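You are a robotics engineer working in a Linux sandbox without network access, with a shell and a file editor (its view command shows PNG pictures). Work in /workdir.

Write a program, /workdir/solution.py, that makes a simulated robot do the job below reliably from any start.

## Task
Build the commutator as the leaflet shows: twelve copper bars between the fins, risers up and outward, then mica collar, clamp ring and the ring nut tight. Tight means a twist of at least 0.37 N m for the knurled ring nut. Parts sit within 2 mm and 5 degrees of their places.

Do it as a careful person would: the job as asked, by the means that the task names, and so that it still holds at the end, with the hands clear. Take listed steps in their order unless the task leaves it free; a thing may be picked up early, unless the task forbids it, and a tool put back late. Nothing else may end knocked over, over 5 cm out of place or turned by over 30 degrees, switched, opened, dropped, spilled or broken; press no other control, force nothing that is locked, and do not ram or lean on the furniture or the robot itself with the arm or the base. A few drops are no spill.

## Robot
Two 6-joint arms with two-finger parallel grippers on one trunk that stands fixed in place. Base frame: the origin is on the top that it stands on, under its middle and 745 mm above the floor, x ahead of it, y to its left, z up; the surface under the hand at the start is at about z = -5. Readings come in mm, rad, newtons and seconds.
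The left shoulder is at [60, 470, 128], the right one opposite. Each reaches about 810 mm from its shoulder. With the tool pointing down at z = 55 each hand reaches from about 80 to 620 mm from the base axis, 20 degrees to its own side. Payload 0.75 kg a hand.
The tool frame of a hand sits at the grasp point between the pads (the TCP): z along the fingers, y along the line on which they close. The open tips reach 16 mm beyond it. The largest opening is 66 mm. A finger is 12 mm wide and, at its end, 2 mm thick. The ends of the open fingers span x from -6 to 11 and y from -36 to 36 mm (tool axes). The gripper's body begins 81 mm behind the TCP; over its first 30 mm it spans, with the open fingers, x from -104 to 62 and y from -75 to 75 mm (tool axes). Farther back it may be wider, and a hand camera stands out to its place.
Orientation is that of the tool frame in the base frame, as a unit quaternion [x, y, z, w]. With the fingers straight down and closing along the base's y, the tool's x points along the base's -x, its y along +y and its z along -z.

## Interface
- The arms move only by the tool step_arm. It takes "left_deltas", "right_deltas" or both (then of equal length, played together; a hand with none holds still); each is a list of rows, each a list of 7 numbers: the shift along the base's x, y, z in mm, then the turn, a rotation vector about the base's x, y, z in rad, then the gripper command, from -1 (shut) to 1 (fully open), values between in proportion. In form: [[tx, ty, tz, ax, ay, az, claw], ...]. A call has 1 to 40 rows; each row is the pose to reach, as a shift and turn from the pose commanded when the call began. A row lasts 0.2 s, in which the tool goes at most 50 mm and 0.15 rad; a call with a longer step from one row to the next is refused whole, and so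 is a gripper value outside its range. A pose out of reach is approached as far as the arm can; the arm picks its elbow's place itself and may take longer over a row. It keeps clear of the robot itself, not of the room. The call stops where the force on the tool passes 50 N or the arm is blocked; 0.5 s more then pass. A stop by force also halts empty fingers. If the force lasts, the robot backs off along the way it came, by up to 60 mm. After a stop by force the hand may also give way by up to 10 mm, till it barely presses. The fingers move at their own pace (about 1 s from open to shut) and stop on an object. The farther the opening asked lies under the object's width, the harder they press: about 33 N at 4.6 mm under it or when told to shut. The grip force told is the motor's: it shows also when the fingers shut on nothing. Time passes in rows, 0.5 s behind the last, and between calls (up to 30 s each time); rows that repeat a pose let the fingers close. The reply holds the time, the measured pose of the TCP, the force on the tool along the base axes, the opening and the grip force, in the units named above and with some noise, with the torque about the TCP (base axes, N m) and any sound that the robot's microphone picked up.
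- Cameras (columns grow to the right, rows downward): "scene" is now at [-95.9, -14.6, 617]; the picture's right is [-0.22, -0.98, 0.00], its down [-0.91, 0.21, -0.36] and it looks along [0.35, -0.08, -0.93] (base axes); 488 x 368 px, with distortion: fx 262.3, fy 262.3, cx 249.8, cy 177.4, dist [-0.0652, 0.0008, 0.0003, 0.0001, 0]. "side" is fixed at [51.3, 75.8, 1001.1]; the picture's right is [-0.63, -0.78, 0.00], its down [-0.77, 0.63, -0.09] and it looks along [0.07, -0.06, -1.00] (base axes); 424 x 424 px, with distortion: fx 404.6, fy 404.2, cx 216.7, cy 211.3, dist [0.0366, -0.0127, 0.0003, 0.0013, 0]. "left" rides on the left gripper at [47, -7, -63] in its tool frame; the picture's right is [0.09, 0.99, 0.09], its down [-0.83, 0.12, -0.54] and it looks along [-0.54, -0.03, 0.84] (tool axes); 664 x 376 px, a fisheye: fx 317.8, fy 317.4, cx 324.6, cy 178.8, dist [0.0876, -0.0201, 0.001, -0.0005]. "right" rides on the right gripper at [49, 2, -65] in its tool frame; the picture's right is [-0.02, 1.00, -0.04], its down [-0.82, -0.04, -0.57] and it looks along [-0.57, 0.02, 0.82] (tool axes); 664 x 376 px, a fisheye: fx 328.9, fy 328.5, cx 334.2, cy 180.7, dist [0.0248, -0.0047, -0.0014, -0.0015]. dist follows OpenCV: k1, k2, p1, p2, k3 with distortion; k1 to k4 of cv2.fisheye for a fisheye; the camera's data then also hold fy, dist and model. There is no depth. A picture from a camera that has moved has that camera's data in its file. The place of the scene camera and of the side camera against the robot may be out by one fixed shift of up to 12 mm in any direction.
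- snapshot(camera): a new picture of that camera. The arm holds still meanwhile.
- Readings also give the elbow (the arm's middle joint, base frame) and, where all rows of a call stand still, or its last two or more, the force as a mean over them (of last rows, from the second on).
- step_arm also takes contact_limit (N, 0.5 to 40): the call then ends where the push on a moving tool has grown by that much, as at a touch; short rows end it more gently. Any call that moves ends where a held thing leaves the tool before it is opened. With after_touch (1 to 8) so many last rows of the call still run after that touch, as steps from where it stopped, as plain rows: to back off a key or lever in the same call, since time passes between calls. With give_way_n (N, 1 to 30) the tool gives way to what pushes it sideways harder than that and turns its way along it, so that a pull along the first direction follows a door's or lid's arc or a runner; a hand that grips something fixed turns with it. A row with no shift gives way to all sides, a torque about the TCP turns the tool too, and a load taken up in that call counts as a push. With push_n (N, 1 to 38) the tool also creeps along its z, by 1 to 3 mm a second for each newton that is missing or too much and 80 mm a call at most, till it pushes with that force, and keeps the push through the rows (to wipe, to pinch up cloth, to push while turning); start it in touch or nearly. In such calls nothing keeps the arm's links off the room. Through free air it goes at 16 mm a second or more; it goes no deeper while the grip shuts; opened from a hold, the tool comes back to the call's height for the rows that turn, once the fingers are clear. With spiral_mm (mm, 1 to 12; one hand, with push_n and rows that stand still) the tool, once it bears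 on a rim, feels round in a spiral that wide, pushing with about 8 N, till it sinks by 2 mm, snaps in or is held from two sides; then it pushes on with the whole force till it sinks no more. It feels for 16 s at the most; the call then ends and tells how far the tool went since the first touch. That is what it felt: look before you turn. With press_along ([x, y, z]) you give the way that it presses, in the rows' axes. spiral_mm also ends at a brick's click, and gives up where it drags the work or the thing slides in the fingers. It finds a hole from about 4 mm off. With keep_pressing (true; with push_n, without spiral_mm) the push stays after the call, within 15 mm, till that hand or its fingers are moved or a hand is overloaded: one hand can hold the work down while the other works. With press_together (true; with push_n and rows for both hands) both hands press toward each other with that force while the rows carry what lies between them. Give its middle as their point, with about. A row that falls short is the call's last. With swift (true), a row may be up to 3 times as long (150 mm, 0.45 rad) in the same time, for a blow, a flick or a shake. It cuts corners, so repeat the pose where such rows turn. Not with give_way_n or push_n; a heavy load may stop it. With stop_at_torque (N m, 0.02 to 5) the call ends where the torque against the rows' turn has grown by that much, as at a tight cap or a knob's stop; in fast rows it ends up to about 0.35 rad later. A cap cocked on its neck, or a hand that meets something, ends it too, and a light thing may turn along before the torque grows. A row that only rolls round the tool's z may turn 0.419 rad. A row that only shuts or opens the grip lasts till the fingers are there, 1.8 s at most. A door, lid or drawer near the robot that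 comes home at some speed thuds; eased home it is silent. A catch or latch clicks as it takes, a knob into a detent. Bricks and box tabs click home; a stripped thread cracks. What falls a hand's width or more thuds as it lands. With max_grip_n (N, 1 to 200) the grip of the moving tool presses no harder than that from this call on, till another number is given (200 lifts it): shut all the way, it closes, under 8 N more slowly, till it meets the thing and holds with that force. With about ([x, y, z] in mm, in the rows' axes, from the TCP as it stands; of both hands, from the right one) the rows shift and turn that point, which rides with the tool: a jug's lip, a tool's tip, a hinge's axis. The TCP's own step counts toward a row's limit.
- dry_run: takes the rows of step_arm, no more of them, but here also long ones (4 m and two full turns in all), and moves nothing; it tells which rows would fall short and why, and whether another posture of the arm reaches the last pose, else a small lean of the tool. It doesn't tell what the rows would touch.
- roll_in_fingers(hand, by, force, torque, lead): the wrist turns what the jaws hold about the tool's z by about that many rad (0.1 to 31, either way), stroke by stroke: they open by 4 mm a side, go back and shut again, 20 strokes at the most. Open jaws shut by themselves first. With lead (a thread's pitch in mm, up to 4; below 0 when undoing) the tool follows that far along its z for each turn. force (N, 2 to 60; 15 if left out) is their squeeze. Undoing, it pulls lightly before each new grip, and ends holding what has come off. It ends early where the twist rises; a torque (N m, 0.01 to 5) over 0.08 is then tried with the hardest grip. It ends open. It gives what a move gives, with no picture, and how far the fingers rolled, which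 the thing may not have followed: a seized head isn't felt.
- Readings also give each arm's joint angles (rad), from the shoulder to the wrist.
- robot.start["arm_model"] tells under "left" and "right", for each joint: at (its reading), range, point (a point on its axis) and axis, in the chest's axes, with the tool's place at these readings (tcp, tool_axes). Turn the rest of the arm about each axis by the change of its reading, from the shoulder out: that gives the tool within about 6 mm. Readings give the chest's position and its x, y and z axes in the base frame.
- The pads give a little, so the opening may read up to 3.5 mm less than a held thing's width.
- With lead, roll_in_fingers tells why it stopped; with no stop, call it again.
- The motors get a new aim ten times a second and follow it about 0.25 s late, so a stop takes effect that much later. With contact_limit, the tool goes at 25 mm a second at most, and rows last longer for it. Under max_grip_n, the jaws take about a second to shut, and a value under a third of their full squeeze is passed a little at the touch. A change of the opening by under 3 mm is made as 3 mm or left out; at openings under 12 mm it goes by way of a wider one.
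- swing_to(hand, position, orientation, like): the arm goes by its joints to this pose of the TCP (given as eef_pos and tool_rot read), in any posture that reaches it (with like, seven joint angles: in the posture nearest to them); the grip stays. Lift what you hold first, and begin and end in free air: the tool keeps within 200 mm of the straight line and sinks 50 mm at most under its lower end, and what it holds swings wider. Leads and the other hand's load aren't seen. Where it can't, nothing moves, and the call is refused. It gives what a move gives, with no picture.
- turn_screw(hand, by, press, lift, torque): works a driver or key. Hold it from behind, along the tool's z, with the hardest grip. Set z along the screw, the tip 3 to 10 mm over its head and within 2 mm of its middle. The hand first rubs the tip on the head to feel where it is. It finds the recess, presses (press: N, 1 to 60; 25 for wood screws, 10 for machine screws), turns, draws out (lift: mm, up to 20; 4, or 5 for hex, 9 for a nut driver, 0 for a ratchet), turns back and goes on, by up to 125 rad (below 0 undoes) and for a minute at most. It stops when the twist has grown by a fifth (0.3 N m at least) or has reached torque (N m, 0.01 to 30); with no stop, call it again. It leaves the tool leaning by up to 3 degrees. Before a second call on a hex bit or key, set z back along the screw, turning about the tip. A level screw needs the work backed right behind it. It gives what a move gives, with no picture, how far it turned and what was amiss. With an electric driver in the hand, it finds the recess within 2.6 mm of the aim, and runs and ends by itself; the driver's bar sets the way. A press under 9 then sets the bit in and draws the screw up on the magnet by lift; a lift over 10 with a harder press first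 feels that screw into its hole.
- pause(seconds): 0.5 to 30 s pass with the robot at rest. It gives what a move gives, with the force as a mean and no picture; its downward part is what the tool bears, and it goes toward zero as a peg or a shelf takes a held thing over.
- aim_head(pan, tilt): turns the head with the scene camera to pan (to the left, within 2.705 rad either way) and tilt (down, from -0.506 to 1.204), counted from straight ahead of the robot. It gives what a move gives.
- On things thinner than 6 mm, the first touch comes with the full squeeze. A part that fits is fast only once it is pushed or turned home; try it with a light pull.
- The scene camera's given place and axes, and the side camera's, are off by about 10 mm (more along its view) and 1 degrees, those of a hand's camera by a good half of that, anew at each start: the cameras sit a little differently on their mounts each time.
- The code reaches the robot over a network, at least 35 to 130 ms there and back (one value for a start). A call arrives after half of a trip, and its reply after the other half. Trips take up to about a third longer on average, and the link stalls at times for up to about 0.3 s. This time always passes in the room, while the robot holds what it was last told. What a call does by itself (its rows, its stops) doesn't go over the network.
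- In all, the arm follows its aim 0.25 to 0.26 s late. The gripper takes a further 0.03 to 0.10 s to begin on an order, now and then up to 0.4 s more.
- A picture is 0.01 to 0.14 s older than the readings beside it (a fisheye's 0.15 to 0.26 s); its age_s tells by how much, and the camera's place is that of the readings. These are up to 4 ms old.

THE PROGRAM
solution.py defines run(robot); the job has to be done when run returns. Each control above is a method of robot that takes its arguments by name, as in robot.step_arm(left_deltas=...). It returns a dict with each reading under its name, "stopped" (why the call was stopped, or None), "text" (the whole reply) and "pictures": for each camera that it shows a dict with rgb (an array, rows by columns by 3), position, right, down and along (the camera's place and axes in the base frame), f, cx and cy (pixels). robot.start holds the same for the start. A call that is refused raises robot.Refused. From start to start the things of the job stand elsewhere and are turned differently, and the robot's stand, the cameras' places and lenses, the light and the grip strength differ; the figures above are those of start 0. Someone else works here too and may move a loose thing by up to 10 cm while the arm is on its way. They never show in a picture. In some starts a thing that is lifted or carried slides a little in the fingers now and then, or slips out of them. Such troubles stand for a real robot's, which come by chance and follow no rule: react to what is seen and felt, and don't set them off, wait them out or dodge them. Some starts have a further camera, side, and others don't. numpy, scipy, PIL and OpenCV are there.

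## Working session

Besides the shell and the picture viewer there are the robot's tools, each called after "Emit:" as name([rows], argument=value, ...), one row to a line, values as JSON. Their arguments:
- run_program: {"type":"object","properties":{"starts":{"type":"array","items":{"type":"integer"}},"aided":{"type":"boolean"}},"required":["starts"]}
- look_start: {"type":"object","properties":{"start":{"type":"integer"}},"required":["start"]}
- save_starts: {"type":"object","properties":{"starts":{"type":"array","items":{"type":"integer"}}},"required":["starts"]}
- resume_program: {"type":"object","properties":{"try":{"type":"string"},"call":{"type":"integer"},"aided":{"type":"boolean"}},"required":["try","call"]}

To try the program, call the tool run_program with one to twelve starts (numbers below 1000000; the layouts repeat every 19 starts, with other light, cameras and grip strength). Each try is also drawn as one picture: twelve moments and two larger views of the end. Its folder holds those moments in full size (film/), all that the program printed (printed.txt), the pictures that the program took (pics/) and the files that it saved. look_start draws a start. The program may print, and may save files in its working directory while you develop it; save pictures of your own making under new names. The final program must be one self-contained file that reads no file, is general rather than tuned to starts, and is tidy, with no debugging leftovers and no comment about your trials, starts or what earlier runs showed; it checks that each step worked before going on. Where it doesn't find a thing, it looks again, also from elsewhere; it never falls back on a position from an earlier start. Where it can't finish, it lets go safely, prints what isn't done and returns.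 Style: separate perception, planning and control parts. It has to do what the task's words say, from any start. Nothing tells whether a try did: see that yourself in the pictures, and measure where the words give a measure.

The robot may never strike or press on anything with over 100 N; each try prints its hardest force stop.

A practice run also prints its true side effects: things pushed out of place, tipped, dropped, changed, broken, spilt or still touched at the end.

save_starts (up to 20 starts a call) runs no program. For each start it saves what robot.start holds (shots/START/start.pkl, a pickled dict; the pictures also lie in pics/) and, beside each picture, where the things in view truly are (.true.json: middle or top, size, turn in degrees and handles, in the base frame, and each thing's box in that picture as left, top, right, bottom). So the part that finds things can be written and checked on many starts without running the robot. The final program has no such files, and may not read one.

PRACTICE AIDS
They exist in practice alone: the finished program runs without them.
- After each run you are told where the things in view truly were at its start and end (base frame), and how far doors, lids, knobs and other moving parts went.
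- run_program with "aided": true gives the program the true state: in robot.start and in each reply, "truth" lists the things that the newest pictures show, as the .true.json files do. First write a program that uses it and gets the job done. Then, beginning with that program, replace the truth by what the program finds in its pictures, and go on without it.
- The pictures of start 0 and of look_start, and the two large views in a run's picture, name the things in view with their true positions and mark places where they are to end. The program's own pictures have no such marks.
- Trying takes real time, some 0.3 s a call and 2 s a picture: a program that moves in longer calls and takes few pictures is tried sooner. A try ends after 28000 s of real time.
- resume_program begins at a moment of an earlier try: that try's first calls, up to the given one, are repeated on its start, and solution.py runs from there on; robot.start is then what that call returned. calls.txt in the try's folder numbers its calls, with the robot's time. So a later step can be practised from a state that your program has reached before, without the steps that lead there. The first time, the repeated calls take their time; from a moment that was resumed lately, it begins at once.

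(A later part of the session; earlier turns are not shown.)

View /workdir/tmp/m0.png

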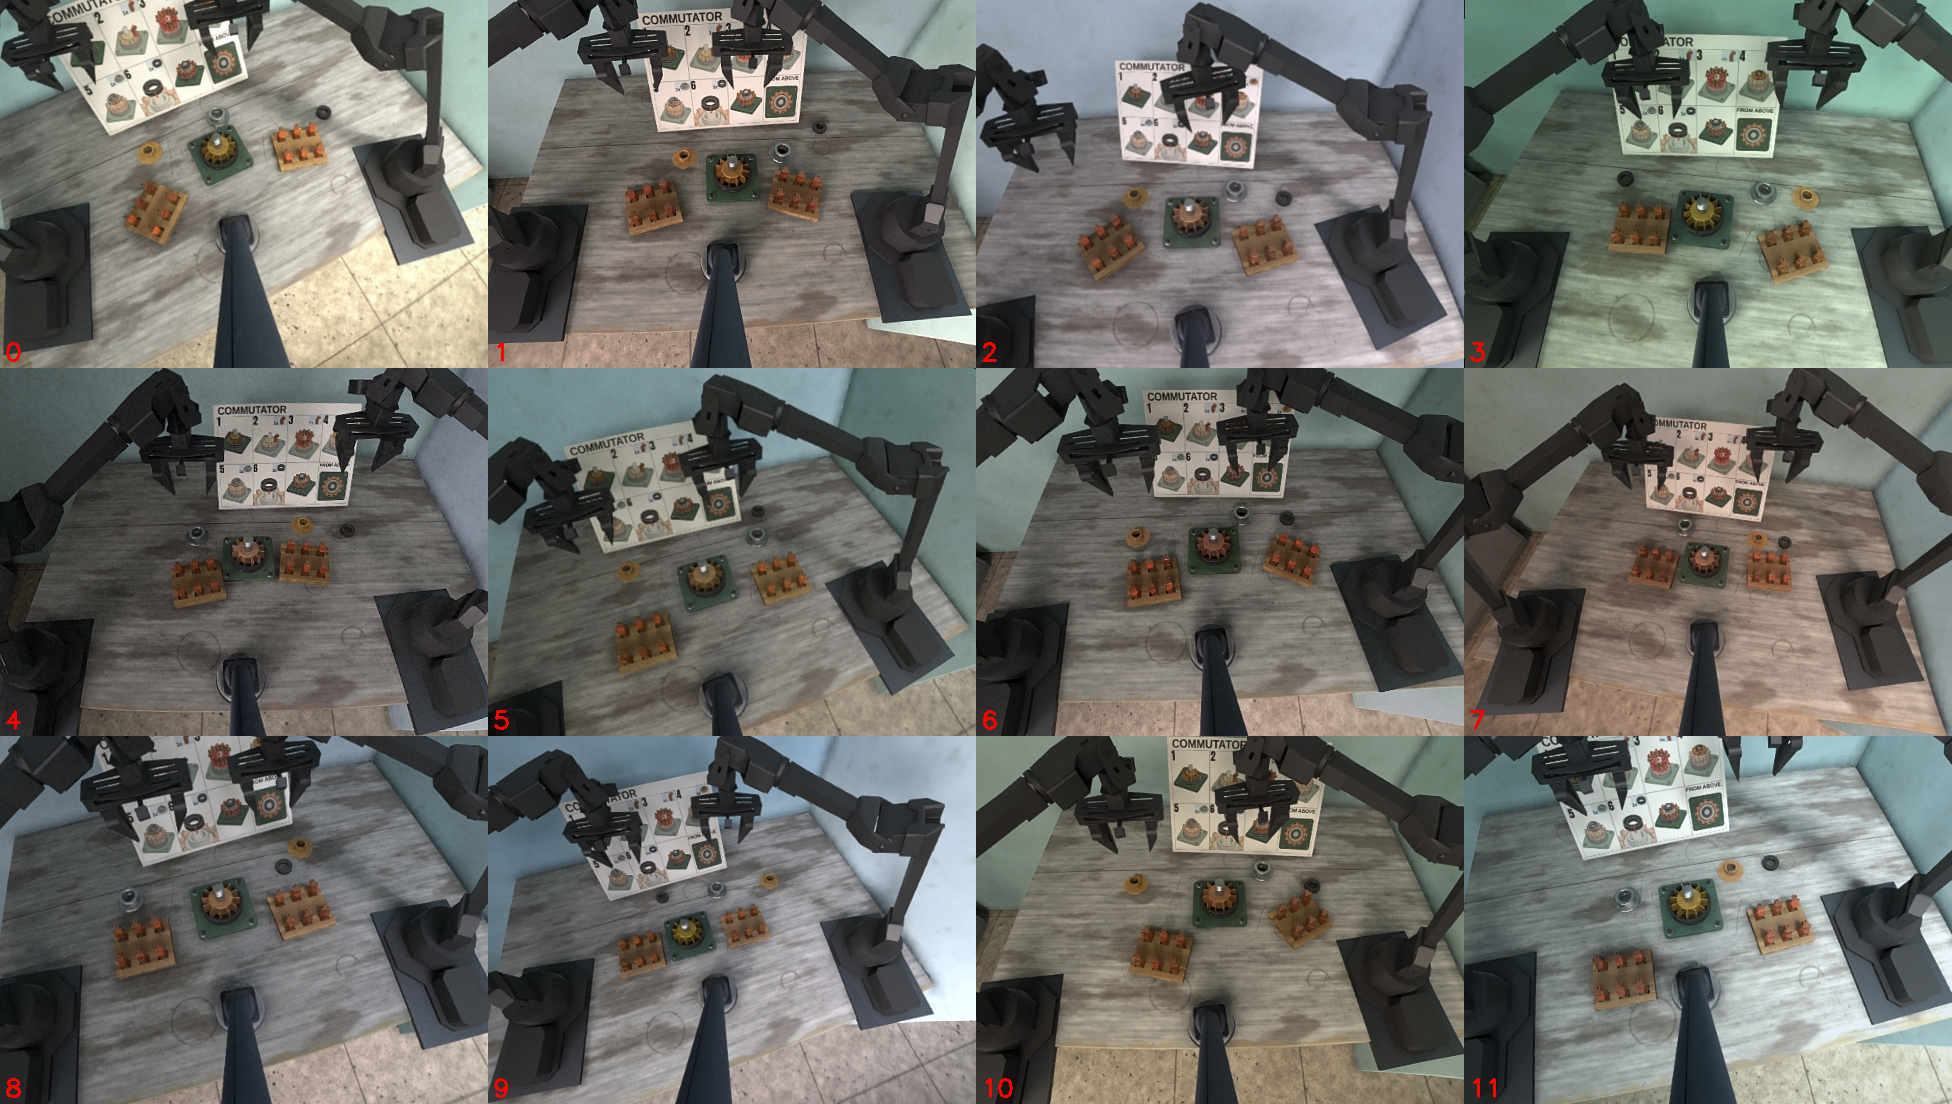

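View /workdir/tmp/m1.png

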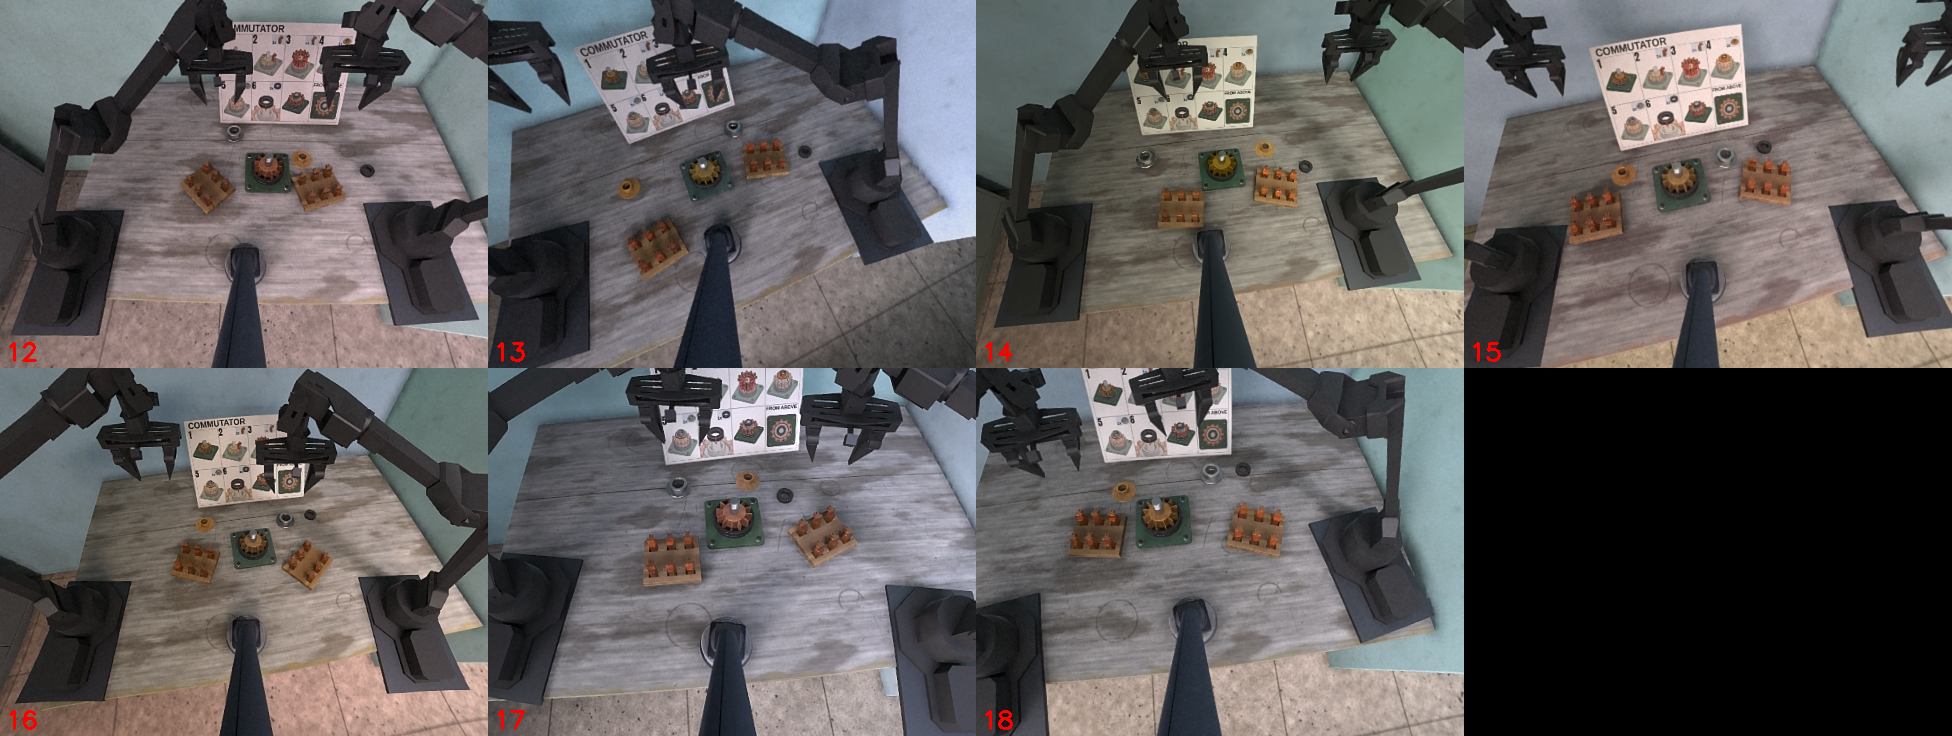

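```bash
cd /workdir; mkdir -p dev; cat > dev/base.py <<'E'
import numpy as np, pickle, os, sys, json
from scipy.spatial.transform import Rotation as Rot
def Rz(a): return Rot.from_rotvec([0,0,a]).as_matrix()
def Ry(a): return Rot.from_rotvec([0,a,0]).as_matrix()
def Rx(a): return Rot.from_rotvec([a,0,0]).as_matrix()
DOWN=np.diag([-1.,1,-1])
LOG=[]
class Arm:
    def __init__(s,robot,side):
        s.robot,s.side=robot,side
        s.take(robot.start)
        s.cp,s.cR=s.p.copy(),s.R.copy()
        s.grip=1.0
    def take(s,r):
        s.r=r
        s.p=np.array(r[s.side+'_eef_pos'],float); s.R=Rot.from_quat(r[s.side+'_tool_rot']).as_matrix()
        s.q=np.array(r[s.side+'_joint angles']); s.F=np.array(r[s.side+'_wrist_force']); s.gap=r[s.side+'_finger_gap']
    def go(s,p,R=None,grip=None,step=30,rstep=0.14,hold=0,**kw):
        p=np.array(p,float)
        R=s.cR if R is None else R
        if grip is not None: s.grip=grip
        d=p-s.cp; w=Rot.from_matrix(R@s.cR.T).as_rotvec()
        n=int(max(1,np.ceil(np.linalg.norm(d)/step),np.ceil(np.linalg.norm(w)/rstep)))
        rows=[[*(d*k/n),*(w*k/n),s.grip] for k in range(1,n+1)]
        rows+= [rows[-1]]*hold
        r=s.robot.step_arm(**{s.side+'_deltas':[[float(x) for x in row] for row in rows]},**kw)
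        s.take(r); s.cp,s.cR=p,R
        print(s.side,'go',p.round(1),'err',(s.p-p).round(1),'rot',np.degrees(Rot.from_matrix(s.R@R.T).as_rotvec()).round(1),'F',s.F,'gap',s.gap,'q',s.q.round(2),'stop',r['stopped'],'t',r['time_s'])
        return r
    def snap(s,cam=None,tag=''):
        r=s.robot.snapshot(camera=cam or s.side)
        LOG.append((tag,r))
        return r
def dump():
    pickle.dump(LOG,open('log.pkl','wb'))
E
cat > dev/e1.py <<'E'
def run(robot):
    print(os.getcwd(), [a for a in dir(robot) if not a.startswith('_')])
    print(robot.start.get('truth'))
    L,R=Arm(robot,'left'),Arm(robot,'right')
    r=L.go([250,400,250],DOWN)
    print({k:v for k,v in r.items() if k!='pictures'}, list(r['pictures']))
    # leaflet views
    for y in (200,100,0):
        for z in (230,):
            R.go([400,y,z],Rz(np.radians(15))@Ry(-0.35)@DOWN); r=R.snap()
    print({k:v for k,v in r.items() if k!='pictures'}, list(r['pictures']))
    R.go([250,0,200],DOWN); R.snap()
    R.go([190,0,150],DOWN); R.snap()
    R.go([200,0,110],DOWN); R.snap()
    R.go([240,0,130],Ry(0.6)@DOWN); R.snap()
    R.go([200,-210,130],Ry(0.6)@DOWN); R.snap()
    R.go([170,-213,90],DOWN); R.snap()
    R.go([200,-230,90],Rz(1.57)@DOWN); R.snap()
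    R.go([235,-213,90],Rz(2.8)@DOWN); R.snap()
    R.go([235,-213,130],Rz(1.4)@DOWN)
    R.go([290,-321,60],DOWN); R.snap()
    R.go([290,-321,150],DOWN)
    R.go([345,-14,150],DOWN)
    R.go([345,-14,80],DOWN); R.snap()
    R.go([345,-14,150],DOWN)
    R.go([272,192,150],DOWN)
    R.go([272,192,60],DOWN); R.snap()
    R.go([272,192,200],DOWN)
    R.go([250,-400,250],DOWN)
    r=robot.aim_head(pan=0.2,tilt=0.7); R.snap('scene')
    dump()
E
cat dev/base.py dev/e1.py > solution.py
```

```text
(no output)
```

Emit:
run_program(starts=[0], aided=true)

```text
start 0: the program ran to its end; ended at 43 s after 38 calls; force stops 2, the hardest at 80 N; side effects: none; picture: runs/002_start0/film.png
truly, at the start (base frame, mm): copper bar middle [51.0, 187.0, 24.0], turned 44.0 degrees; copper bar middle [87.0, 162.0, 24.0], turned 56.0 degrees; copper bar middle [122.0, 138.0, 24.0], turned 56.0 degrees; copper bar middle [89.0, 241.0, 24.0], turned 56.0 degrees; copper bar middle [124.0, 217.0, 24.0], turned 59.0 degrees; copper bar middle [160.0, 193.0, 24.0], turned 66.0 degrees; copper bar middle [168.0, -170.0, 24.0], turned -1.0 degrees; copper bar middle [168.0, -213.0, 24.0], turned -1.0 degrees; copper bar middle [168.0, -256.0, 24.0], turned -1.0 degrees; copper bar middle [235.0, -171.0, 24.0], turned -1.0 degrees; copper bar middle [234.0, -214.0, 24.0], turned -1.0 degrees; copper bar middle [234.0, -256.0, 24.0], turned -1.0 degrees; mica collar middle [278.0, 192.0, 4.0], turned -59.0 degrees; steel clamp ring middle [351.0, -14.0, 6.0], turned -88.0 degrees; knurled ring nut middle [295.0, -321.0, 1.0], turned 23.0 degrees; leaflet middle [515.0, 111.0, 136.0], turned -75.0 degrees
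truly, at the end (base frame, mm): copper bar middle [51.0, 187.0, 24.0], turned 44.0 degrees; copper bar middle [87.0, 162.0, 24.0], turned 56.0 degrees; copper bar middle [122.0, 138.0, 24.0], turned 56.0 degrees; copper bar middle [89.0, 241.0, 24.0], turned 56.0 degrees; copper bar middle [124.0, 217.0, 24.0], turned 59.0 degrees; copper bar middle [160.0, 193.0, 24.0], turned 66.0 degrees; copper bar middle [168.0, -170.0, 24.0], turned -1.0 degrees; copper bar middle [168.0, -213.0, 24.0], turned -1.0 degrees; copper bar middle [168.0, -256.0, 24.0], turned -1.0 degrees; copper bar middle [235.0, -171.0, 24.0], turned -1.0 degrees; copper bar middle [234.0, -214.0, 24.0], turned -1.0 degrees; copper bar middle [234.0, -256.0, 24.0], turned -1.0 degrees; mica collar middle [278.0, 192.0, 4.0], turned -59.0 degrees; steel clamp ring middle [351.0, -14.0, 6.0], turned -88.0 degrees; knurled ring nut middle [295.0, -321.0, 1.0], turned 23.0 degrees; pocket block middle [103.0, 186.0, 3.0], turned -34.0 degrees
7  1.92  0.3 ] stop None t 14.0
right go [ 170. -213.   90.] err [ -39.7 -239.5   36.8] rot [ -3.3  29.7 -12.3] F [ 4.4 -1.2  1.8] gap 66.1 q [ 0.1  -0.55  0.    2.52  0.05  1.7   0.31] stop None t 15.4
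right go [ 200. -230.   90.] err [ -50.5 -233.4   35.9] rot [-29.9   5.6 -44.7] F [3.8 1.4 1.8] gap 66.1 q [ 0.56 -0.56  0.    2.52 -0.21  1.66 -0.18] stop None t 17.9
right go [ 235. -213.   90.] err [ -51.3 -234.4   36. ] rot [-15.3 -26.2 -44.7] F [1.9 1.1 2.3] gap 66.1 q [ 1.   -0.78  0.    2.63 -0.48  1.49 -0.91] stop None t 20.3
right go [ 235. -213.  130.] err [ -53.1 -234.8   33.1] rot [-29.2  10.5 -43.1] F [-5.1 -1.4 -2.5] gap 66.1 q [ 0.48 -0.44  0.    2.31 -0.18  1.76 -0.14] stop None t 23.0
right go [ 290. -321.   60.] err [ -57.6 -224.7   37.1] rot [  4.   31.2 -39.3] F [ 1.6  0.7 -0.8] gap 66.1 q [-0.44 -0.07  0.    2.22  0.02  1.53  0.26] stop stopped in row 10 (right hand): the force on the tool passed its limit at 50 N (the readings are from after the stop); the commanded pose is now the measured one t 25.8
right go [ 290. -321.  150.] err [ -58.  -224.4   33. ] rot [  4.3  31.7 -38.8] F [-1.4  0.  -4. ] gap 66.1 q [-0.44 -0.19  0.    2.03  0.02  1.85  0.26] stop None t 27.1
right go [345. -14. 150.] err [ -58.7 -229.1   35.2] rot [  3.1  30.9 -39.4] F [-6.4 -3.5 -2.8] gap 66.1 q [0.52 0.05 0.   1.75 0.43 1.65 1.19] stop None t 29.9
right go [345. -14.  80.] err [ -55.8 -227.4   39.4] rot [  3.7  30.2 -39.6] F [0.9 0.3 2.8] gap 66.1 q [0.52 0.12 0.   1.89 0.44 1.45 1.11] stop None t 31.0
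right go [345. -14. 150.] err [ -57.1 -227.8   29.1] rot [  2.7  31.3 -39.8] F [ 0.7 -0.9 -4.7] gap 66.1 q [0.52 0.06 0.   1.75 0.44 1.65 1.19] stop None t 32.3
right go [272. 192. 150.] err [ -57.8 -230.8   31.3] rot [  2.7  30.2 -39.4] F [-4.5 -7.7 -2.2] gap 66.1 q [1.01 0.36 0.   1.32 0.52 1.53 1.67] stop None t 34.4
right go [272. 192.  60.] err [ -54.9 -226.5   53.4] rot [  4.8  30.5 -39.1] F [-0.2 -5.6 21.3] gap 64.4 q [1.   0.4  0.   1.48 0.55 1.32 1.55] stop None t 35.6
right go [272. 192. 200.] err [ -53.3 -226.3   22.1] rot [  2.   30.4 -40. ] F [ 0.3 -1.5 -4.7] gap 66.1 q [1.01 0.38 0.   1.15 0.52 1.67 1.76] stop None t 37.3
right go [ 250. -400.  250.] err [ -61.6 -161.    38.8] rot [  6.8  32.7 -33. ] F [-0.1  0.2  3.2] gap 66.1 q [-0.57 -0.31  0.    1.8  -0.04  2.22  0.  ] stop stopped in row 20 (right hand): the force on the tool passed its limit at 80 N (the readings are from after the stop); the commanded pose is now the measured one t 41.9
```

```bash
cd /workdir; ls runs runs/002_start0 runs/002_start0/*/; cut -c1-1500 runs/002_start0/printed.txt | head -30; cat runs/002_start0/calls.txt | cut -c1-200 | head -20
```

```text
runs:
002_start0

runs/002_start0:
calls.txt
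film
film.png
log.pkl
pics
printed.txt
solution.py

runs/002_start0/film/:
00_0s.png
01_6s.png
02_12s.png
03_12s.png
04_18s.png
05_23s.png
06_30s.png
07_36s.png
08_42s.png
09_42s.png
10_43s.png
11_43s.png

runs/002_start0/pics/:
000_left.json
000_left.png
000_right.json
000_right.png
000_scene.json
000_scene.png
000_side.json
000_side.png
003_right.json
003_right.png
005_right.json
005_right.png
008_right.json
008_right.png
010_right.json
010_right.png
012_right.json
012_right.png
014_right.json
014_right.png
017_right.json
017_right.png
019_right.json
019_right.png
021_right.json
021_right.png
024_right.json
024_right.png
026_right.json
026_right.png
030_right.json
030_right.png
035_right.json
035_right.png
040_right.json
040_right.png
045_scene.json
045_scene.png
/workdir/runs/002_start0 ['Refused', 'start']
[{'name': 'copper bar', 'centre': [51.0, 187.0, 24.0], 'size': [26.0, 21.0, 47.0], 'yaw': 44.0, 'tilt': 0, 'foot_top_z': [0.0, 48.0]}, {'name': 'copper bar', 'centre': [87.0, 162.0, 24.0], 'size': [26.0, 21.0, 47.0], 'yaw': 56.0, 'tilt': 0, 'foot_top_z': [0.0, 48.0]}, {'name': 'copper bar', 'centre': [122.0, 138.0, 24.0], 'size': [26.0, 21.0, 47.0], 'yaw': 56.0, 'tilt': 0, 'foot_top_z': [0.0, 48.0]}, {'name': 'copper bar', 'centre': [89.0, 241.0, 24.0], 'size': [26.0, 21.0, 47.0], 'yaw': 56.0, 'tilt': 0, 'foot_top_z': [0.0, 48.0]}, {'name': 'copper bar', 'centre': [124.0, 217.0, 24.0], 'size': [26.0, 21.0, 47.0], 'yaw': 59.0, 'tilt': 0, 'foot_top_z': [0.0, 48.0]}, {'name': 'copper bar', 'centre': [160.0, 193.0, 24.0], 'size': [26.0, 21.0, 47.0], 'yaw': 66.0, 'tilt': 0, 'foot_top_z': [0.0, 48.0]}, {'name': 'copper bar', 'centre': [168.0, -170.0, 24.0], 'size': [26.0, 21.0, 47.0], 'yaw': -1.0, 'tilt': 0, 'foot_top_z': [0.0, 48.0]}, {'name': 'copper bar', 'centre': [168.0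, -213.0, 24.0], 'size': [26.0, 21.0, 47.0], 'yaw': -1.0, 'tilt': 0, 'foot_top_z': [0.0, 48.0]}, {'name': 'copper bar', 'centre': [168.0, -256.0, 24.0], 'size': [26.0, 21.0, 47.0], 'yaw': -1.0, 'tilt': 0, 'foot_top_z': [0.0, 48.0]}, {'name': 'copper bar', 'centre': [235.0, -171.0, 24.0], 'size': [26.0, 21.0, 47.0], 'yaw': -1.0, 'tilt': 0, 'foot_top_z': [0.0, 48.0]}, {'name': 'copper bar', 'centre': [234.0, -214.0, 24.0], 'size': [26.0, 21.0, 47.0], 'yaw': -1.0, 'tilt': 0, 'foot_top_z': [0.0, 48.0]}, {'name': 'co
left go [250. 400. 250.] err [ 0.5 -1.3  3.5] rot [-0.2 -0.2  0.1] F [ 3.2 -2.2  3.7] gap 66.1 q [ 0.35 -0.51  0.    1.97  0.    1.68  0.36] stop None t 1.9
{'stopped': None, 'text': "time_s: 1.9\nleft_eef_pos: [250.5, 398.7, 253.5]\nleft_tool_rot: [-0.001, 1.0, -0.002, 0.002]\nleft_wrist_force: [3.2, -2.2, 3.7]\nleft_torque: [0.05, -0.01, 0.12]\nleft_finger_gap: 66.1\nleft_grip_force: 0.0\nleft_joint angles: [0.354, -0.513, 0.0, 1.969, 0.003, 1.682, 0.356]\nleft_elbow: [-28.9, 503.1, 418.9]\nright_eef_pos: [343.6, -72.1, 243.8]\nright_tool_rot: [-0.005, 1.0, -0.009, -0.008]\nright_wrist_force: [4.1, 5.2, 3.4]\nright_torque: [-0.09, -0.02, 0.0]\nright_finger_gap: 66.1\nright_grip_force: 0.1\nright_joint angles: [0.951, 0.548, 0.0, 0.716, 0.002, 1.902, 0.941]\nright_elbow: [179.8, -301.1, 353.2]\nleft joints allow a turn about the tool's z of: [3.316, -2.618]\nchest position: [-0.1, 0.1, 128.0]\nchest axes: [[1.0, 0.0, 0.0], [0.0, 1.0, 0.0], [0.0, 0.0, 1.0]]\nhead pan, tilt: [-0.223, 1.201]", 'time_s': 1.9, 'left_eef_pos': [250.5, 398.7, 253.5], 'left_tool_rot': [-0.001, 1.0, -0.002, 0.002], 'left_wrist_force': [3.2, -2.2, 3.7], 'left_torque': [0.05, -0.01, 0.12], 'left_finger_gap': 66.1, 'left_grip_force': 0.0, 'left_joint angles': [0.354, -0.513, 0.0, 1.969, 0.003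, 1.682, 0.356], 'left_elbow': [-28.9, 503.1, 418.9], 'right_eef_pos': [343.6, -72.1, 243.8], 'right_tool_rot': [-0.005, 1.0, -0.009, -0.008], 'right_wrist_force': [4.1, 5.2, 3.4], 'right_torque': [-0.09, -0.02, 0.0], 'right_finger_gap': 66.1, 'right_grip_force': 0.1, 'right_joint angles': [0.951, 0.548, 0.0, 0.716, 0.002, 1.902, 0.941], 'right_elbow': [179.8, -301.1, 3
right go [400. 200. 230.] err [ -49.2 -240.    13.1] rot [ -3.2  18.2 -12.9] F [-3.7 -6.1 -2.6] gap 66.1 q [ 0.99  0.79  0.    0.27 -0.03  2.07  0.93] stop None t 2.9
right go [400. 100. 230.] err [ -49.3 -236.5   10.2] rot [ -3.8  18.4 -12.6] F [7.3 9.2 4. ] gap 66.1 q [ 0.87  0.3   0.    1.13 -0.03  1.71  0.82] stop None t 4.5
right go [400.   0. 230.] err [ -49.2 -237.6   13.7] rot [ -3.2  18.5 -12.5] F [6.2 6.  3.7] gap 66.1 q [ 0.69  0.04  0.    1.48 -0.02  1.62  0.64] stop None t 5.9
{'stopped': None, 'text': 'taken', 'taken': '', 'truth': [{'name': 'copper bar', 'centre': [51.0, 187.0, 24.0], 'size': [26.0, 21.0, 47.0], 'yaw': 44.0, 'tilt': 0, 'foot_top_z': [0.0, 48.0]}, {'name': 'copper bar', 'centre': [87.0, 162.0, 24.0], 'size': [26.0, 21.0, 47.0], 'yaw': 56.0, 'tilt': 0, 'foot_top_z': [0.0, 48.0]}, {'name': 'copper bar', 'centre': [122.0, 138.0, 24.0], 'size': [26.0, 21.0, 47.0], 'yaw': 56.0, 'tilt': 0, 'foot_top_z': [0.0, 48.0]}, {'name': 'copper bar', 'centre': [89.0, 241.0, 24.0], 'size': [26.0, 21.0, 47.0], 'yaw': 56.0, 'tilt': 0, 'foot_top_z': [0.0, 48.0]}, {'name': 'copper bar', 'centre': [124.0, 217.0, 24.0], 'size': [26.0, 21.0, 47.0], 'yaw': 59.0, 'tilt': 0, 'foot_top_z': [0.0, 48.0]}, {'name': 'copper bar', 'centre': [160.0, 193.0, 24.0], 'size': [26.0, 21.0, 47.0], 'yaw': 66.0, 'tilt': 0, 'foot_top_z': [0.0, 48.0]}, {'name': 'copper bar', 'centre': [168.0, -170.0, 24.0], 'size': [26.0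, 21.0, 47.0], 'yaw': -1.0, 'tilt': 0, 'foot_top_z': [0.0, 48.0]}, {'name': 'copper bar', 'centre': [168.0, -213.0, 24.0], 'size': [26.0, 21.0, 47.0], 'yaw': -1.0, 'tilt': 0, 'foot_top_z': [0.0, 48.0]}, {'name': 'copper bar', 'centre': [168.0, -256.0, 24.0], 'size': [26.0, 21.0, 47.0], 'yaw': -1.0, 'tilt': 0, 'foot_top_z': [0.0, 48.0]}, {'name': 'copper bar', 'centre': [235.0, -171.0, 24.0], 'size': [26.0, 21.0, 47.0], 'yaw': -1.0, 'tilt': 0, 'foot_top_z': [0.0, 48.0]}, {'name': 'copper bar', 'centre': [234.0, -214.0, 24.0], 'size': [26.0, 21.0, 47.0], 'yaw': 
right go [250.   0. 200.] err [ -47.5 -240.4   17.3] rot [ -2.8  17.5 -12.5] F [5.4 4.3 1.9] gap 66.1 q [ 0.85 -0.16  0.    1.82  0.22  1.7   1.08] stop None t 7.8
right go [190.   0. 150.] err [ -48.5 -240.9   18.7] rot [ -3.   17.5 -12.5] F [3.7 5.4 1. ] gap 66.1 q [ 1.02 -0.25  0.    2.08  0.26  1.5   1.2 ] stop None t 9.0
right go [200.   0. 110.] err [ -52.  -241.    22.9] rot [ -2.5  17.3 -12.6] F [-0.7  0.8  3.5] gap 66.1 q [ 1.   -0.21  0.    2.16  0.26  1.38  1.15] stop None t 10.1
right go [240.   0. 130.] err [ -53.9 -243.1   18.8] rot [-9.8 17.2 -9.3] F [-4.9 -3.8 -0.5] gap 66.1 q [0.68 0.14 0.   1.93 0.52 1.82 0.84] stop None t 11.7
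right go [ 200. -210.  130.] err [ -48.5 -238.5   21.7] rot [-8.9 17.5 -9.1] F [ 5.8  1.5 -0.2] gap 66.1 q [ 0.09 -0.21  0.    2.34  0.07  1.92  0.3 ] stop None t 14.0
right go [ 170. -213.   90.] err [ -39.7 -239.5   36.8] rot [ -3.3  29.7 -12.3] F [ 4.4 -1.2  1.8] gap 66.1 q [ 0.1  -0.55  0.    2.52  0.05  1.7   0.31] stop None t 15.4
right go [ 200. -230.   90.] err [ -50.5 -233.4   35.9] rot [-29.9   5.6 -44.7] F [3.8 1.4 1.8] gap 66.1 q [ 0.56 -0.56  0.    2.52 -0.21  1.66 -0.18] stop None t 17.9
right go [ 235. -213.   90.] err [ -51.3 -234.4   36. ] rot [-15.3 -26.2 -44.7] F [1.9 1.1 2.3] gap 66.1 q [ 1.   -0.78  0.    2.63 -0.48  1.49 -0.91] stop None t 20.3
right go [ 235. -213.  130.] err [ -53.1 -234.8   33.1] rot [-29.2  10.5 -43.1] F [-5.1 -1.4 -2.5] gap 66.1 q [ 0.48 -0.44  0.    2.31 -0.18  1.76 -0.14] stop None t 23.0
right go [ 290. -321.   60.] err [ -57.6 -224.7   37.1] rot [  4.   31.2 -39.3] F [ 1.6  0.7 -0.8] gap 66.1 q [-0.44 -0.07  0.    2.22  0.02  1.53  0.26] stop stopped in row 10 (right hand): the force on the tool passed its limit at 50 N (the readings are from after the stop); the commanded pose is now the measured one t 25.8
right go [ 290. -321.  150.] err [ -58.  -224.4   33. ] rot [  4.3  31.7 -38.8] F [-1.4  0.  -4. ] gap 66.1 q [-0.44 -0.19  0.    2.03  0.02  1.85  0.26] stop None t 27.1
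right go [345. -14. 150.] err [ -58.7 -229.1   35.2] rot [  3.1  30.9 -39.4] F [-6.4 -3.5 -2.8] gap 66.1 q [0.52 0.05 0.   1.75 0.43 1.65 1.19] stop None t 29.9
right go [345. -14.  80.] err [ -55.8 -227.4   39.4] rot [  3.7  30.2 -39.6] F [0.9 0.3 2.8] gap 66.1 q [0.52 0.12 0.   1.89 0.44 1.45 1.11] stop None t 31.0
right go [345. -14. 150.] err [ -57.1 -227.8   29.1] rot [  2.7  31.3 -39.8] F [ 0.7 -0.9 -4.7] gap 66.1 q [0.52 0.06 0.   1.75 0.44 1.65 1.19] stop None t 32.3
right go [272. 192. 150.] err [ -57.8 -230.8   31.3] rot [  2.7  30.2 -39.4] F [-4.5 -7.7 -2.2] gap 66.1 q [1.01 0.36 0.   1.32 0.52 1.53 1.67] stop None t 34.4
right go [272. 192.  60.] err [ -54.9 -226.5   53.4] rot [  4.8  30.5 -39.1] F [-0.2 -5.6 21.3] gap 64.4 q [1.   0.4  0.   1.48 0.55 1.32 1.55] stop None t 35.6
right go [272. 192. 200.] err [ -53.3 -226.3   22.1] rot [  2.   30.4 -40. ] F [ 0.3 -1.5 -4.7] gap 66.1 q [1.01 0.38 0.   1.15 0.52 1.67 1.76] stop None t 37.3
right go [ 250. -400.  250.] err [ -61.6 -161.    38.8] rot [  6.8  32.7 -33. ] F [-0.1  0.2  3.2] gap 66.1 q [-0.57 -0.31  0.    1.8  -0.04  2.22  0.  ] stop stopped in row 20 (right hand): the force on the tool passed its limit at 80 N (the readings are from after the stop); the commanded pose is now the measured one t 41.9
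1 1.9 s step_arm
2 2.9 s step_arm
3 3.0 s snapshot
4 4.5 s step_arm
5 4.5 s snapshot
6 5.9 s step_arm
7 6.0 s snapshot
8 7.8 s step_arm
9 7.8 s snapshot
10 9.0 s step_arm
11 9.1 s snapshot
12 10.1 s step_arm
13 10.1 s snapshot
14 11.7 s step_arm
15 11.8 s snapshot
16 14.0 s step_arm
17 14.0 s snapshot
18 15.4 s step_arm
19 15.5 s snapshot
20 17.9 s step_arm
```

View /workdir/runs/002_start0/film.png

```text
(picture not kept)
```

```bash
cd /workdir; cat > dev/base.py <<'E'
import numpy as np, pickle, os, sys, json
from scipy.spatial.transform import Rotation as Rot
np.set_printoptions(suppress=True,linewidth=200)
def Rz(a): return Rot.from_rotvec([0,0,a]).as_matrix()
def Ry(a): return Rot.from_rotvec([0,a,0]).as_matrix()
def Rx(a): return Rot.from_rotvec([a,0,0]).as_matrix()
DOWN=np.diag([-1.,1,-1])
LOG=[]
class Kin:
    def __init__(s,m,chest):
        s.at=np.array(m['at']); s.rng=np.array(m['range']); s.pt=np.array(m['point'])+chest; s.ax=np.array(m['axis'])
        s.tcp=np.array(m['tcp'])+chest; s.R0=np.array(m['tool_axes']).T
        s.J=[0,1,3,4,5,6]
    def fk(s,q,full=False):
        R=np.eye(3); t=np.zeros(3); P=[];A=[]
        for j in s.J:
            P.append(R@s.pt[j]+t); A.append(R@s.ax[j])
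            Q=Rot.from_rotvec(s.ax[j]*(q[j]-s.at[j])).as_matrix()
            t=R@(s.pt[j]-Q@s.pt[j])+t; R=R@Q
        p=R@s.tcp+t
        if full: return p,R@s.R0,np.array(P),np.array(A)
        return p,R@s.R0
    def ik(s,p,R,q0):
        q=np.array(q0,float)
        for i in range(60):
            pp,RR,P,A=s.fk(q,True)
            e=np.r_[p-pp,200*Rot.from_matrix(R@RR.T).as_rotvec()]
            if np.linalg.norm(e)<0.05: return q
            Jm=np.vstack([np.cross(A,pp-P).T,200*A.T])
            dq=np.linalg.solve(Jm.T@Jm+10*np.eye(6),Jm.T@e)
            dq*=min(1,0.3/np.abs(dq).max())
            q[s.J]+=dq; q=np.clip(q,s.rng[:,0],s.rng[:,1])
        return None
STD=('time_s','left_eef','left_tool','left_wrist','left_torque','left_finger','left_grip','left_joint ','left_elbow','right_eef','right_tool','right_wrist','right_torque','right_finger','right_grip','right_joint ','right_elbow','chest','head','left joints allow','right joints allow')
def extra(r): return [l for l in r['text'].split('\n') if not l.startswith(STD)]
class Arm:
    def __init__(s,robot,side,model=None):
        s.robot,s.side=robot,side
        s.take(robot.start)
        s.cp,s.cR=s.p.copy(),s.R.copy()
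        s.grip=1.0
        s.kin=Kin(robot.start['arm_model'][side],np.array(robot.start['chest position']))
    def take(s,r):
        s.r=r
        s.p=np.array(r[s.side+'_eef_pos'],float); s.R=Rot.from_quat(r[s.side+'_tool_rot']).as_matrix()
        s.q=np.array(r[s.side+'_joint angles']); s.F=np.array(r[s.side+'_wrist_force']); s.gap=r[s.side+'_finger_gap']
    def go(s,p,R=None,grip=None,step=30,rstep=0.14,hold=0,**kw):
        p=np.array(p,float)
        R=s.cR if R is None else R
        if grip is not None: s.grip=grip
        d=p-s.cp; w=Rot.from_matrix(R@s.cR.T).as_rotvec()
        n=int(max(1,np.ceil(np.linalg.norm(d)/step),np.ceil(np.linalg.norm(w)/rstep)))
        q=s.q
        for k in range(1,n+1):
            q=s.kin.ik(s.cp+d*k/n,Rot.from_rotvec(w*k/n).as_matrix()@s.cR,q)
            if q is None or q[3]<0.35:
                print('UNREACHABLE',p); return None
        rows=[[*(d*k/n),*(w*k/n),s.grip] for k in range(1,n+1)]
        rows+= [rows[-1]]*hold
        r=s.robot.step_arm(**{s.side+'_deltas':[[float(x) for x in row] for row in rows]},**kw)
        s.take(r); s.cp,s.cR=p,R
        print(s.side[0],'go',p.round(1),'err',(s.p-p).round(1),'rot',np.degrees(Rot.from_matrix(s.R@R.T).as_rotvec()).round(1),'F',s.F,'gap',s.gap,'dq',np.degrees(s.q-q)[s.kin.J].round(2),'t',r['time_s'],extra(r))
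        LOG.append(('go',dict(r,cp=p,cR=R,side=s.side)))
        if r['stopped']: s.cp,s.cR=s.p.copy(),s.R.copy()
        return r
    def snap(s,cam=None,tag=''):
        r=s.robot.snapshot(camera=cam or s.side)
        LOG.append(('snap',dict(r,p=s.p,R=s.R,q=s.q,gap=s.gap,side=s.side,tag=tag)))
        return r
def dump():
    pickle.dump(LOG,open('log.pkl','wb'))
E
cat > dev/e1.py <<'E'
def run(robot):
    L,R=Arm(robot,'left'),Arm(robot,'right')
    print(robot.dry_run(right_deltas=[[0,10.*k,0,0,0,0,1] for k in range(1,10)])['text'])
    # leaflet views
    L.go([380,180,230],Rz(np.radians(15))@Ry(-0.5)@DOWN); r=L.snap()
    print({k:v for k,v in r.items() if k not in('pictures','truth')}, list(r['pictures']))
    L.go([400,40,230],Rz(np.radians(15))@Ry(-0.5)@DOWN); r=L.snap()
    L.go([272,192,150],DOWN)
    L.go([272,192,60],DOWN); L.snap()
    L.go([250,192,40],Ry(-0.3)@DOWN); L.snap()
    L.go([272,192,200],DOWN)
    r=L.go([250,400,250],DOWN)
    R.go([250,-20,200],DOWN); R.snap()
    R.go([190,0,150],DOWN); R.snap()
    R.go([200,0,120],DOWN); R.snap()
    R.go([240,0,130],Ry(0.6)@DOWN); R.snap()
    R.go([240,-70,130],Rz(1.57)@DOWN);
    R.go([240,-70,75],Rz(1.57)@DOWN); R.snap()
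    R.go([240,-70,130],Rz(1.57)@DOWN);
    R.go([200,-210,110],Ry(0.6)@DOWN); R.snap()
    R.go([170,-213,80],DOWN); R.snap()
    R.go([200,-230,80],Rz(1.57)@DOWN); R.snap()
    R.go([235,-213,80],Rz(2.8)@DOWN); R.snap()
    R.go([235,-213,130],Rz(1.4)@DOWN)
    R.go([290,-321,130],DOWN)
    R.go([290,-321,50],DOWN); R.snap()
    R.go([290,-321,150],DOWN)
    R.go([345,-24,120],Rz(1.57)@DOWN)
    R.go([345,-24,50],Rz(1.57)@DOWN); R.snap()
    R.go([345,-24,120],Rz(1.57)@DOWN)
    R.go([280,-300,250],DOWN)
    dump()
E
cat dev/base.py dev/e1.py > solution.py
```

```text
(no output)
```

Emit:
run_program(starts=[0], aided=true)

```text
start 0: the program ran to its end; ended at 49 s after 42 calls; force stops 0; side effects: none; picture: runs/003_start0/film.png
truly, at the start (base frame, mm): copper bar middle [51.0, 187.0, 24.0], turned 44.0 degrees; copper bar middle [87.0, 162.0, 24.0], turned 56.0 degrees; copper bar middle [122.0, 138.0, 24.0], turned 56.0 degrees; copper bar middle [89.0, 241.0, 24.0], turned 56.0 degrees; copper bar middle [124.0, 217.0, 24.0], turned 59.0 degrees; copper bar middle [160.0, 193.0, 24.0], turned 66.0 degrees; copper bar middle [168.0, -170.0, 24.0], turned -1.0 degrees; copper bar middle [168.0, -213.0, 24.0], turned -1.0 degrees; copper bar middle [168.0, -256.0, 24.0], turned -1.0 degrees; copper bar middle [235.0, -171.0, 24.0], turned -1.0 degrees; copper bar middle [234.0, -214.0, 24.0], turned -1.0 degrees; copper bar middle [234.0, -256.0, 24.0], turned -1.0 degrees; mica collar middle [278.0, 192.0, 4.0], turned -59.0 degrees; steel clamp ring middle [351.0, -14.0, 6.0], turned -88.0 degrees; knurled ring nut middle [295.0, -321.0, 1.0], turned 23.0 degrees; leaflet middle [515.0, 111.0, 136.0], turned -75.0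 degrees
truly, at the end (base frame, mm): copper bar middle [51.0, 187.0, 24.0], turned 44.0 degrees; copper bar middle [87.0, 162.0, 24.0], turned 56.0 degrees; copper bar middle [122.0, 138.0, 24.0], turned 56.0 degrees; copper bar middle [89.0, 241.0, 24.0], turned 56.0 degrees; copper bar middle [124.0, 217.0, 24.0], turned 59.0 degrees; copper bar middle [160.0, 193.0, 24.0], turned 66.0 degrees; copper bar middle [168.0, -170.0, 24.0], turned -1.0 degrees; copper bar middle [168.0, -213.0, 24.0], turned -1.0 degrees; copper bar middle [168.0, -256.0, 24.0], turned -1.0 degrees; copper bar middle [235.0, -171.0, 24.0], turned -1.0 degrees; copper bar middle [234.0, -214.0, 24.0], turned -1.0 degrees; copper bar middle [234.0, -256.0, 24.0], turned -1.0 degrees; mica collar middle [278.0, 192.0, 4.0], turned -59.0 degrees; steel clamp ring middle [351.0, -14.0, 6.0], turned -88.0 degrees; knurled ring nut middle [295.0, -321.0, 1.0], turned 23.0 degrees; pocket block middle [196.0, -213.0, 3.0], turned -91.0 degrees
gap 66.1 dq [ 0.19  0.23  0.25 -0.44  0.1  -0.15] t 14.8 []
r go [200.   0. 120.] err [-3.2 -1.5  6.7] rot [ 0.5 -0.6  0.1] F [-1.2  1.7  2.8] gap 66.1 dq [ 0.51 -1.1   0.56 -0.44  0.09  0.46] t 15.8 []
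r go [240.   0. 130.] err [-1.1 -3.9  0.4] rot [-0.8 -0.7 -0.7] F [ -7.3 -13.   -2.5] gap 66.1 dq [ 0.14 -1.34  2.19 -0.78 -0.86  0.46] t 17.4 []
r go [240. -70. 130.] err [ 1.2 -2.4 -2.9] rot [-0.8  2.1 -0.9] F [4.2 9.4 0.2] gap 66.1 dq [-0.96  0.89 -0.77  1.63  1.59 -0.28] t 20.5 []
r go [240. -70.  75.] err [ 0.7 -3.5  7.4] rot [ 0.4  1.4 -0.6] F [1.2 1.3 2.2] gap 66.1 dq [-0.96 -0.81 -0.2   1.51  1.28 -0.97] t 21.5 []
r go [240. -70. 130.] err [-0.7 -6.3 -7.3] rot [-1.3  2.3 -0.3] F [ 0.5  0.2 -4. ] gap 66.1 dq [-0.96  0.54  0.54  1.51  0.96 -0.97] t 22.5 []
r go [ 200. -210.  110.] err [-1.7 -0.7  3.7] rot [ 0.1 -0.4  0.3] F [ 4.7  6.  -1.2] gap 66.1 dq [ 0.34 -0.74  0.01 -0.2   0.4   0.23] t 25.6 []
r go [ 170. -213.   80.] err [-1.5 -2.3  6.8] rot [ 0.2 -0.1  0.2] F [ 2.6  6.2 -0.7] gap 66.1 dq [ 0.12 -1.33 -0.03 -0.04  1.14 -0.03] t 27.3 []
r go [ 200. -230.   80.] err [-3.9 -3.7  6.2] rot [ 0.1  1.4 -0.1] F [-2.2 -1.9  0.5] gap 66.1 dq [-0.65 -1.15 -0.13  1.41  1.95 -1.13] t 30.3 []
r go [ 235. -213.   80.] err [-5.7 -4.4  4.6] rot [-1.7  1.7 -0.4] F [-4.2 -5.4 -1.1] gap 66.1 dq [ 0.19 -0.28 -0.71  0.57  3.32  0.21] t 32.8 []
r go [ 235. -213.  130.] err [-4.4 -3.9  0.9] rot [-0.6  2.2  0.9] F [-0.5 -0.5 -3.9] gap 66.1 dq [-0.55  0.09 -0.19  1.4   1.91 -1.87] t 35.4 []
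r go [ 290. -321.  130.] err [-1.7  0.   6.8] rot [ 0.7 -0.2  0.6] F [5.2 3.1 1.7] gap 66.1 dq [-0.13 -1.12 -0.28  0.49  0.98 -0.93] t 38.0 []
r go [ 290. -321.   50.] err [-1.3 -0.6 10.4] rot [ 0.9 -0.6  0.3] F [0.  1.8 2.4] gap 66.1 dq [-0.19 -2.19 -0.    0.54  1.26 -0.92] t 39.2 []
r go [ 290. -321.  150.] err [-3.8 -2.3  0.5] rot [0.2 0.7 0.3] F [-0.3  0.4 -3.4] gap 66.1 dq [-0.3  -0.55  0.42  0.49  0.63 -0.81] t 40.6 []
r go [345. -24. 120.] err [-1.9 -6.2  0.7] rot [-0.4  1.7 -0.6] F [ -5.9 -10.7  -2.3] gap 66.1 dq [-0.63 -0.49  0.78  1.23  0.96 -0.  ] t 43.6 []
r go [345. -24.  50.] err [-0.5 -3.9  6. ] rot [ 0.3  1.3 -0.6] F [1.5 0.7 2.9] gap 66.1 dq [-0.63 -0.78  0.27  1.23  1.01 -0.3 ] t 44.8 []
r go [345. -24. 120.] err [ -1.9  -5.9 -13.3] rot [-1.5  2.4 -0.4] F [ 0.6 -0.2 -3.6] gap 66.1 dq [-0.63  0.99  0.79  1.23  0.78 -0.29] t 46.0 []
r go [ 280. -300.  250.] err [1.1 2.4 5.6] rot [0.6 0.  0.9] F [4.6 4.5 3.2] gap 66.1 dq [-0.08  0.23 -1.3   0.49  0.71 -0.88] t 49.0 []
```

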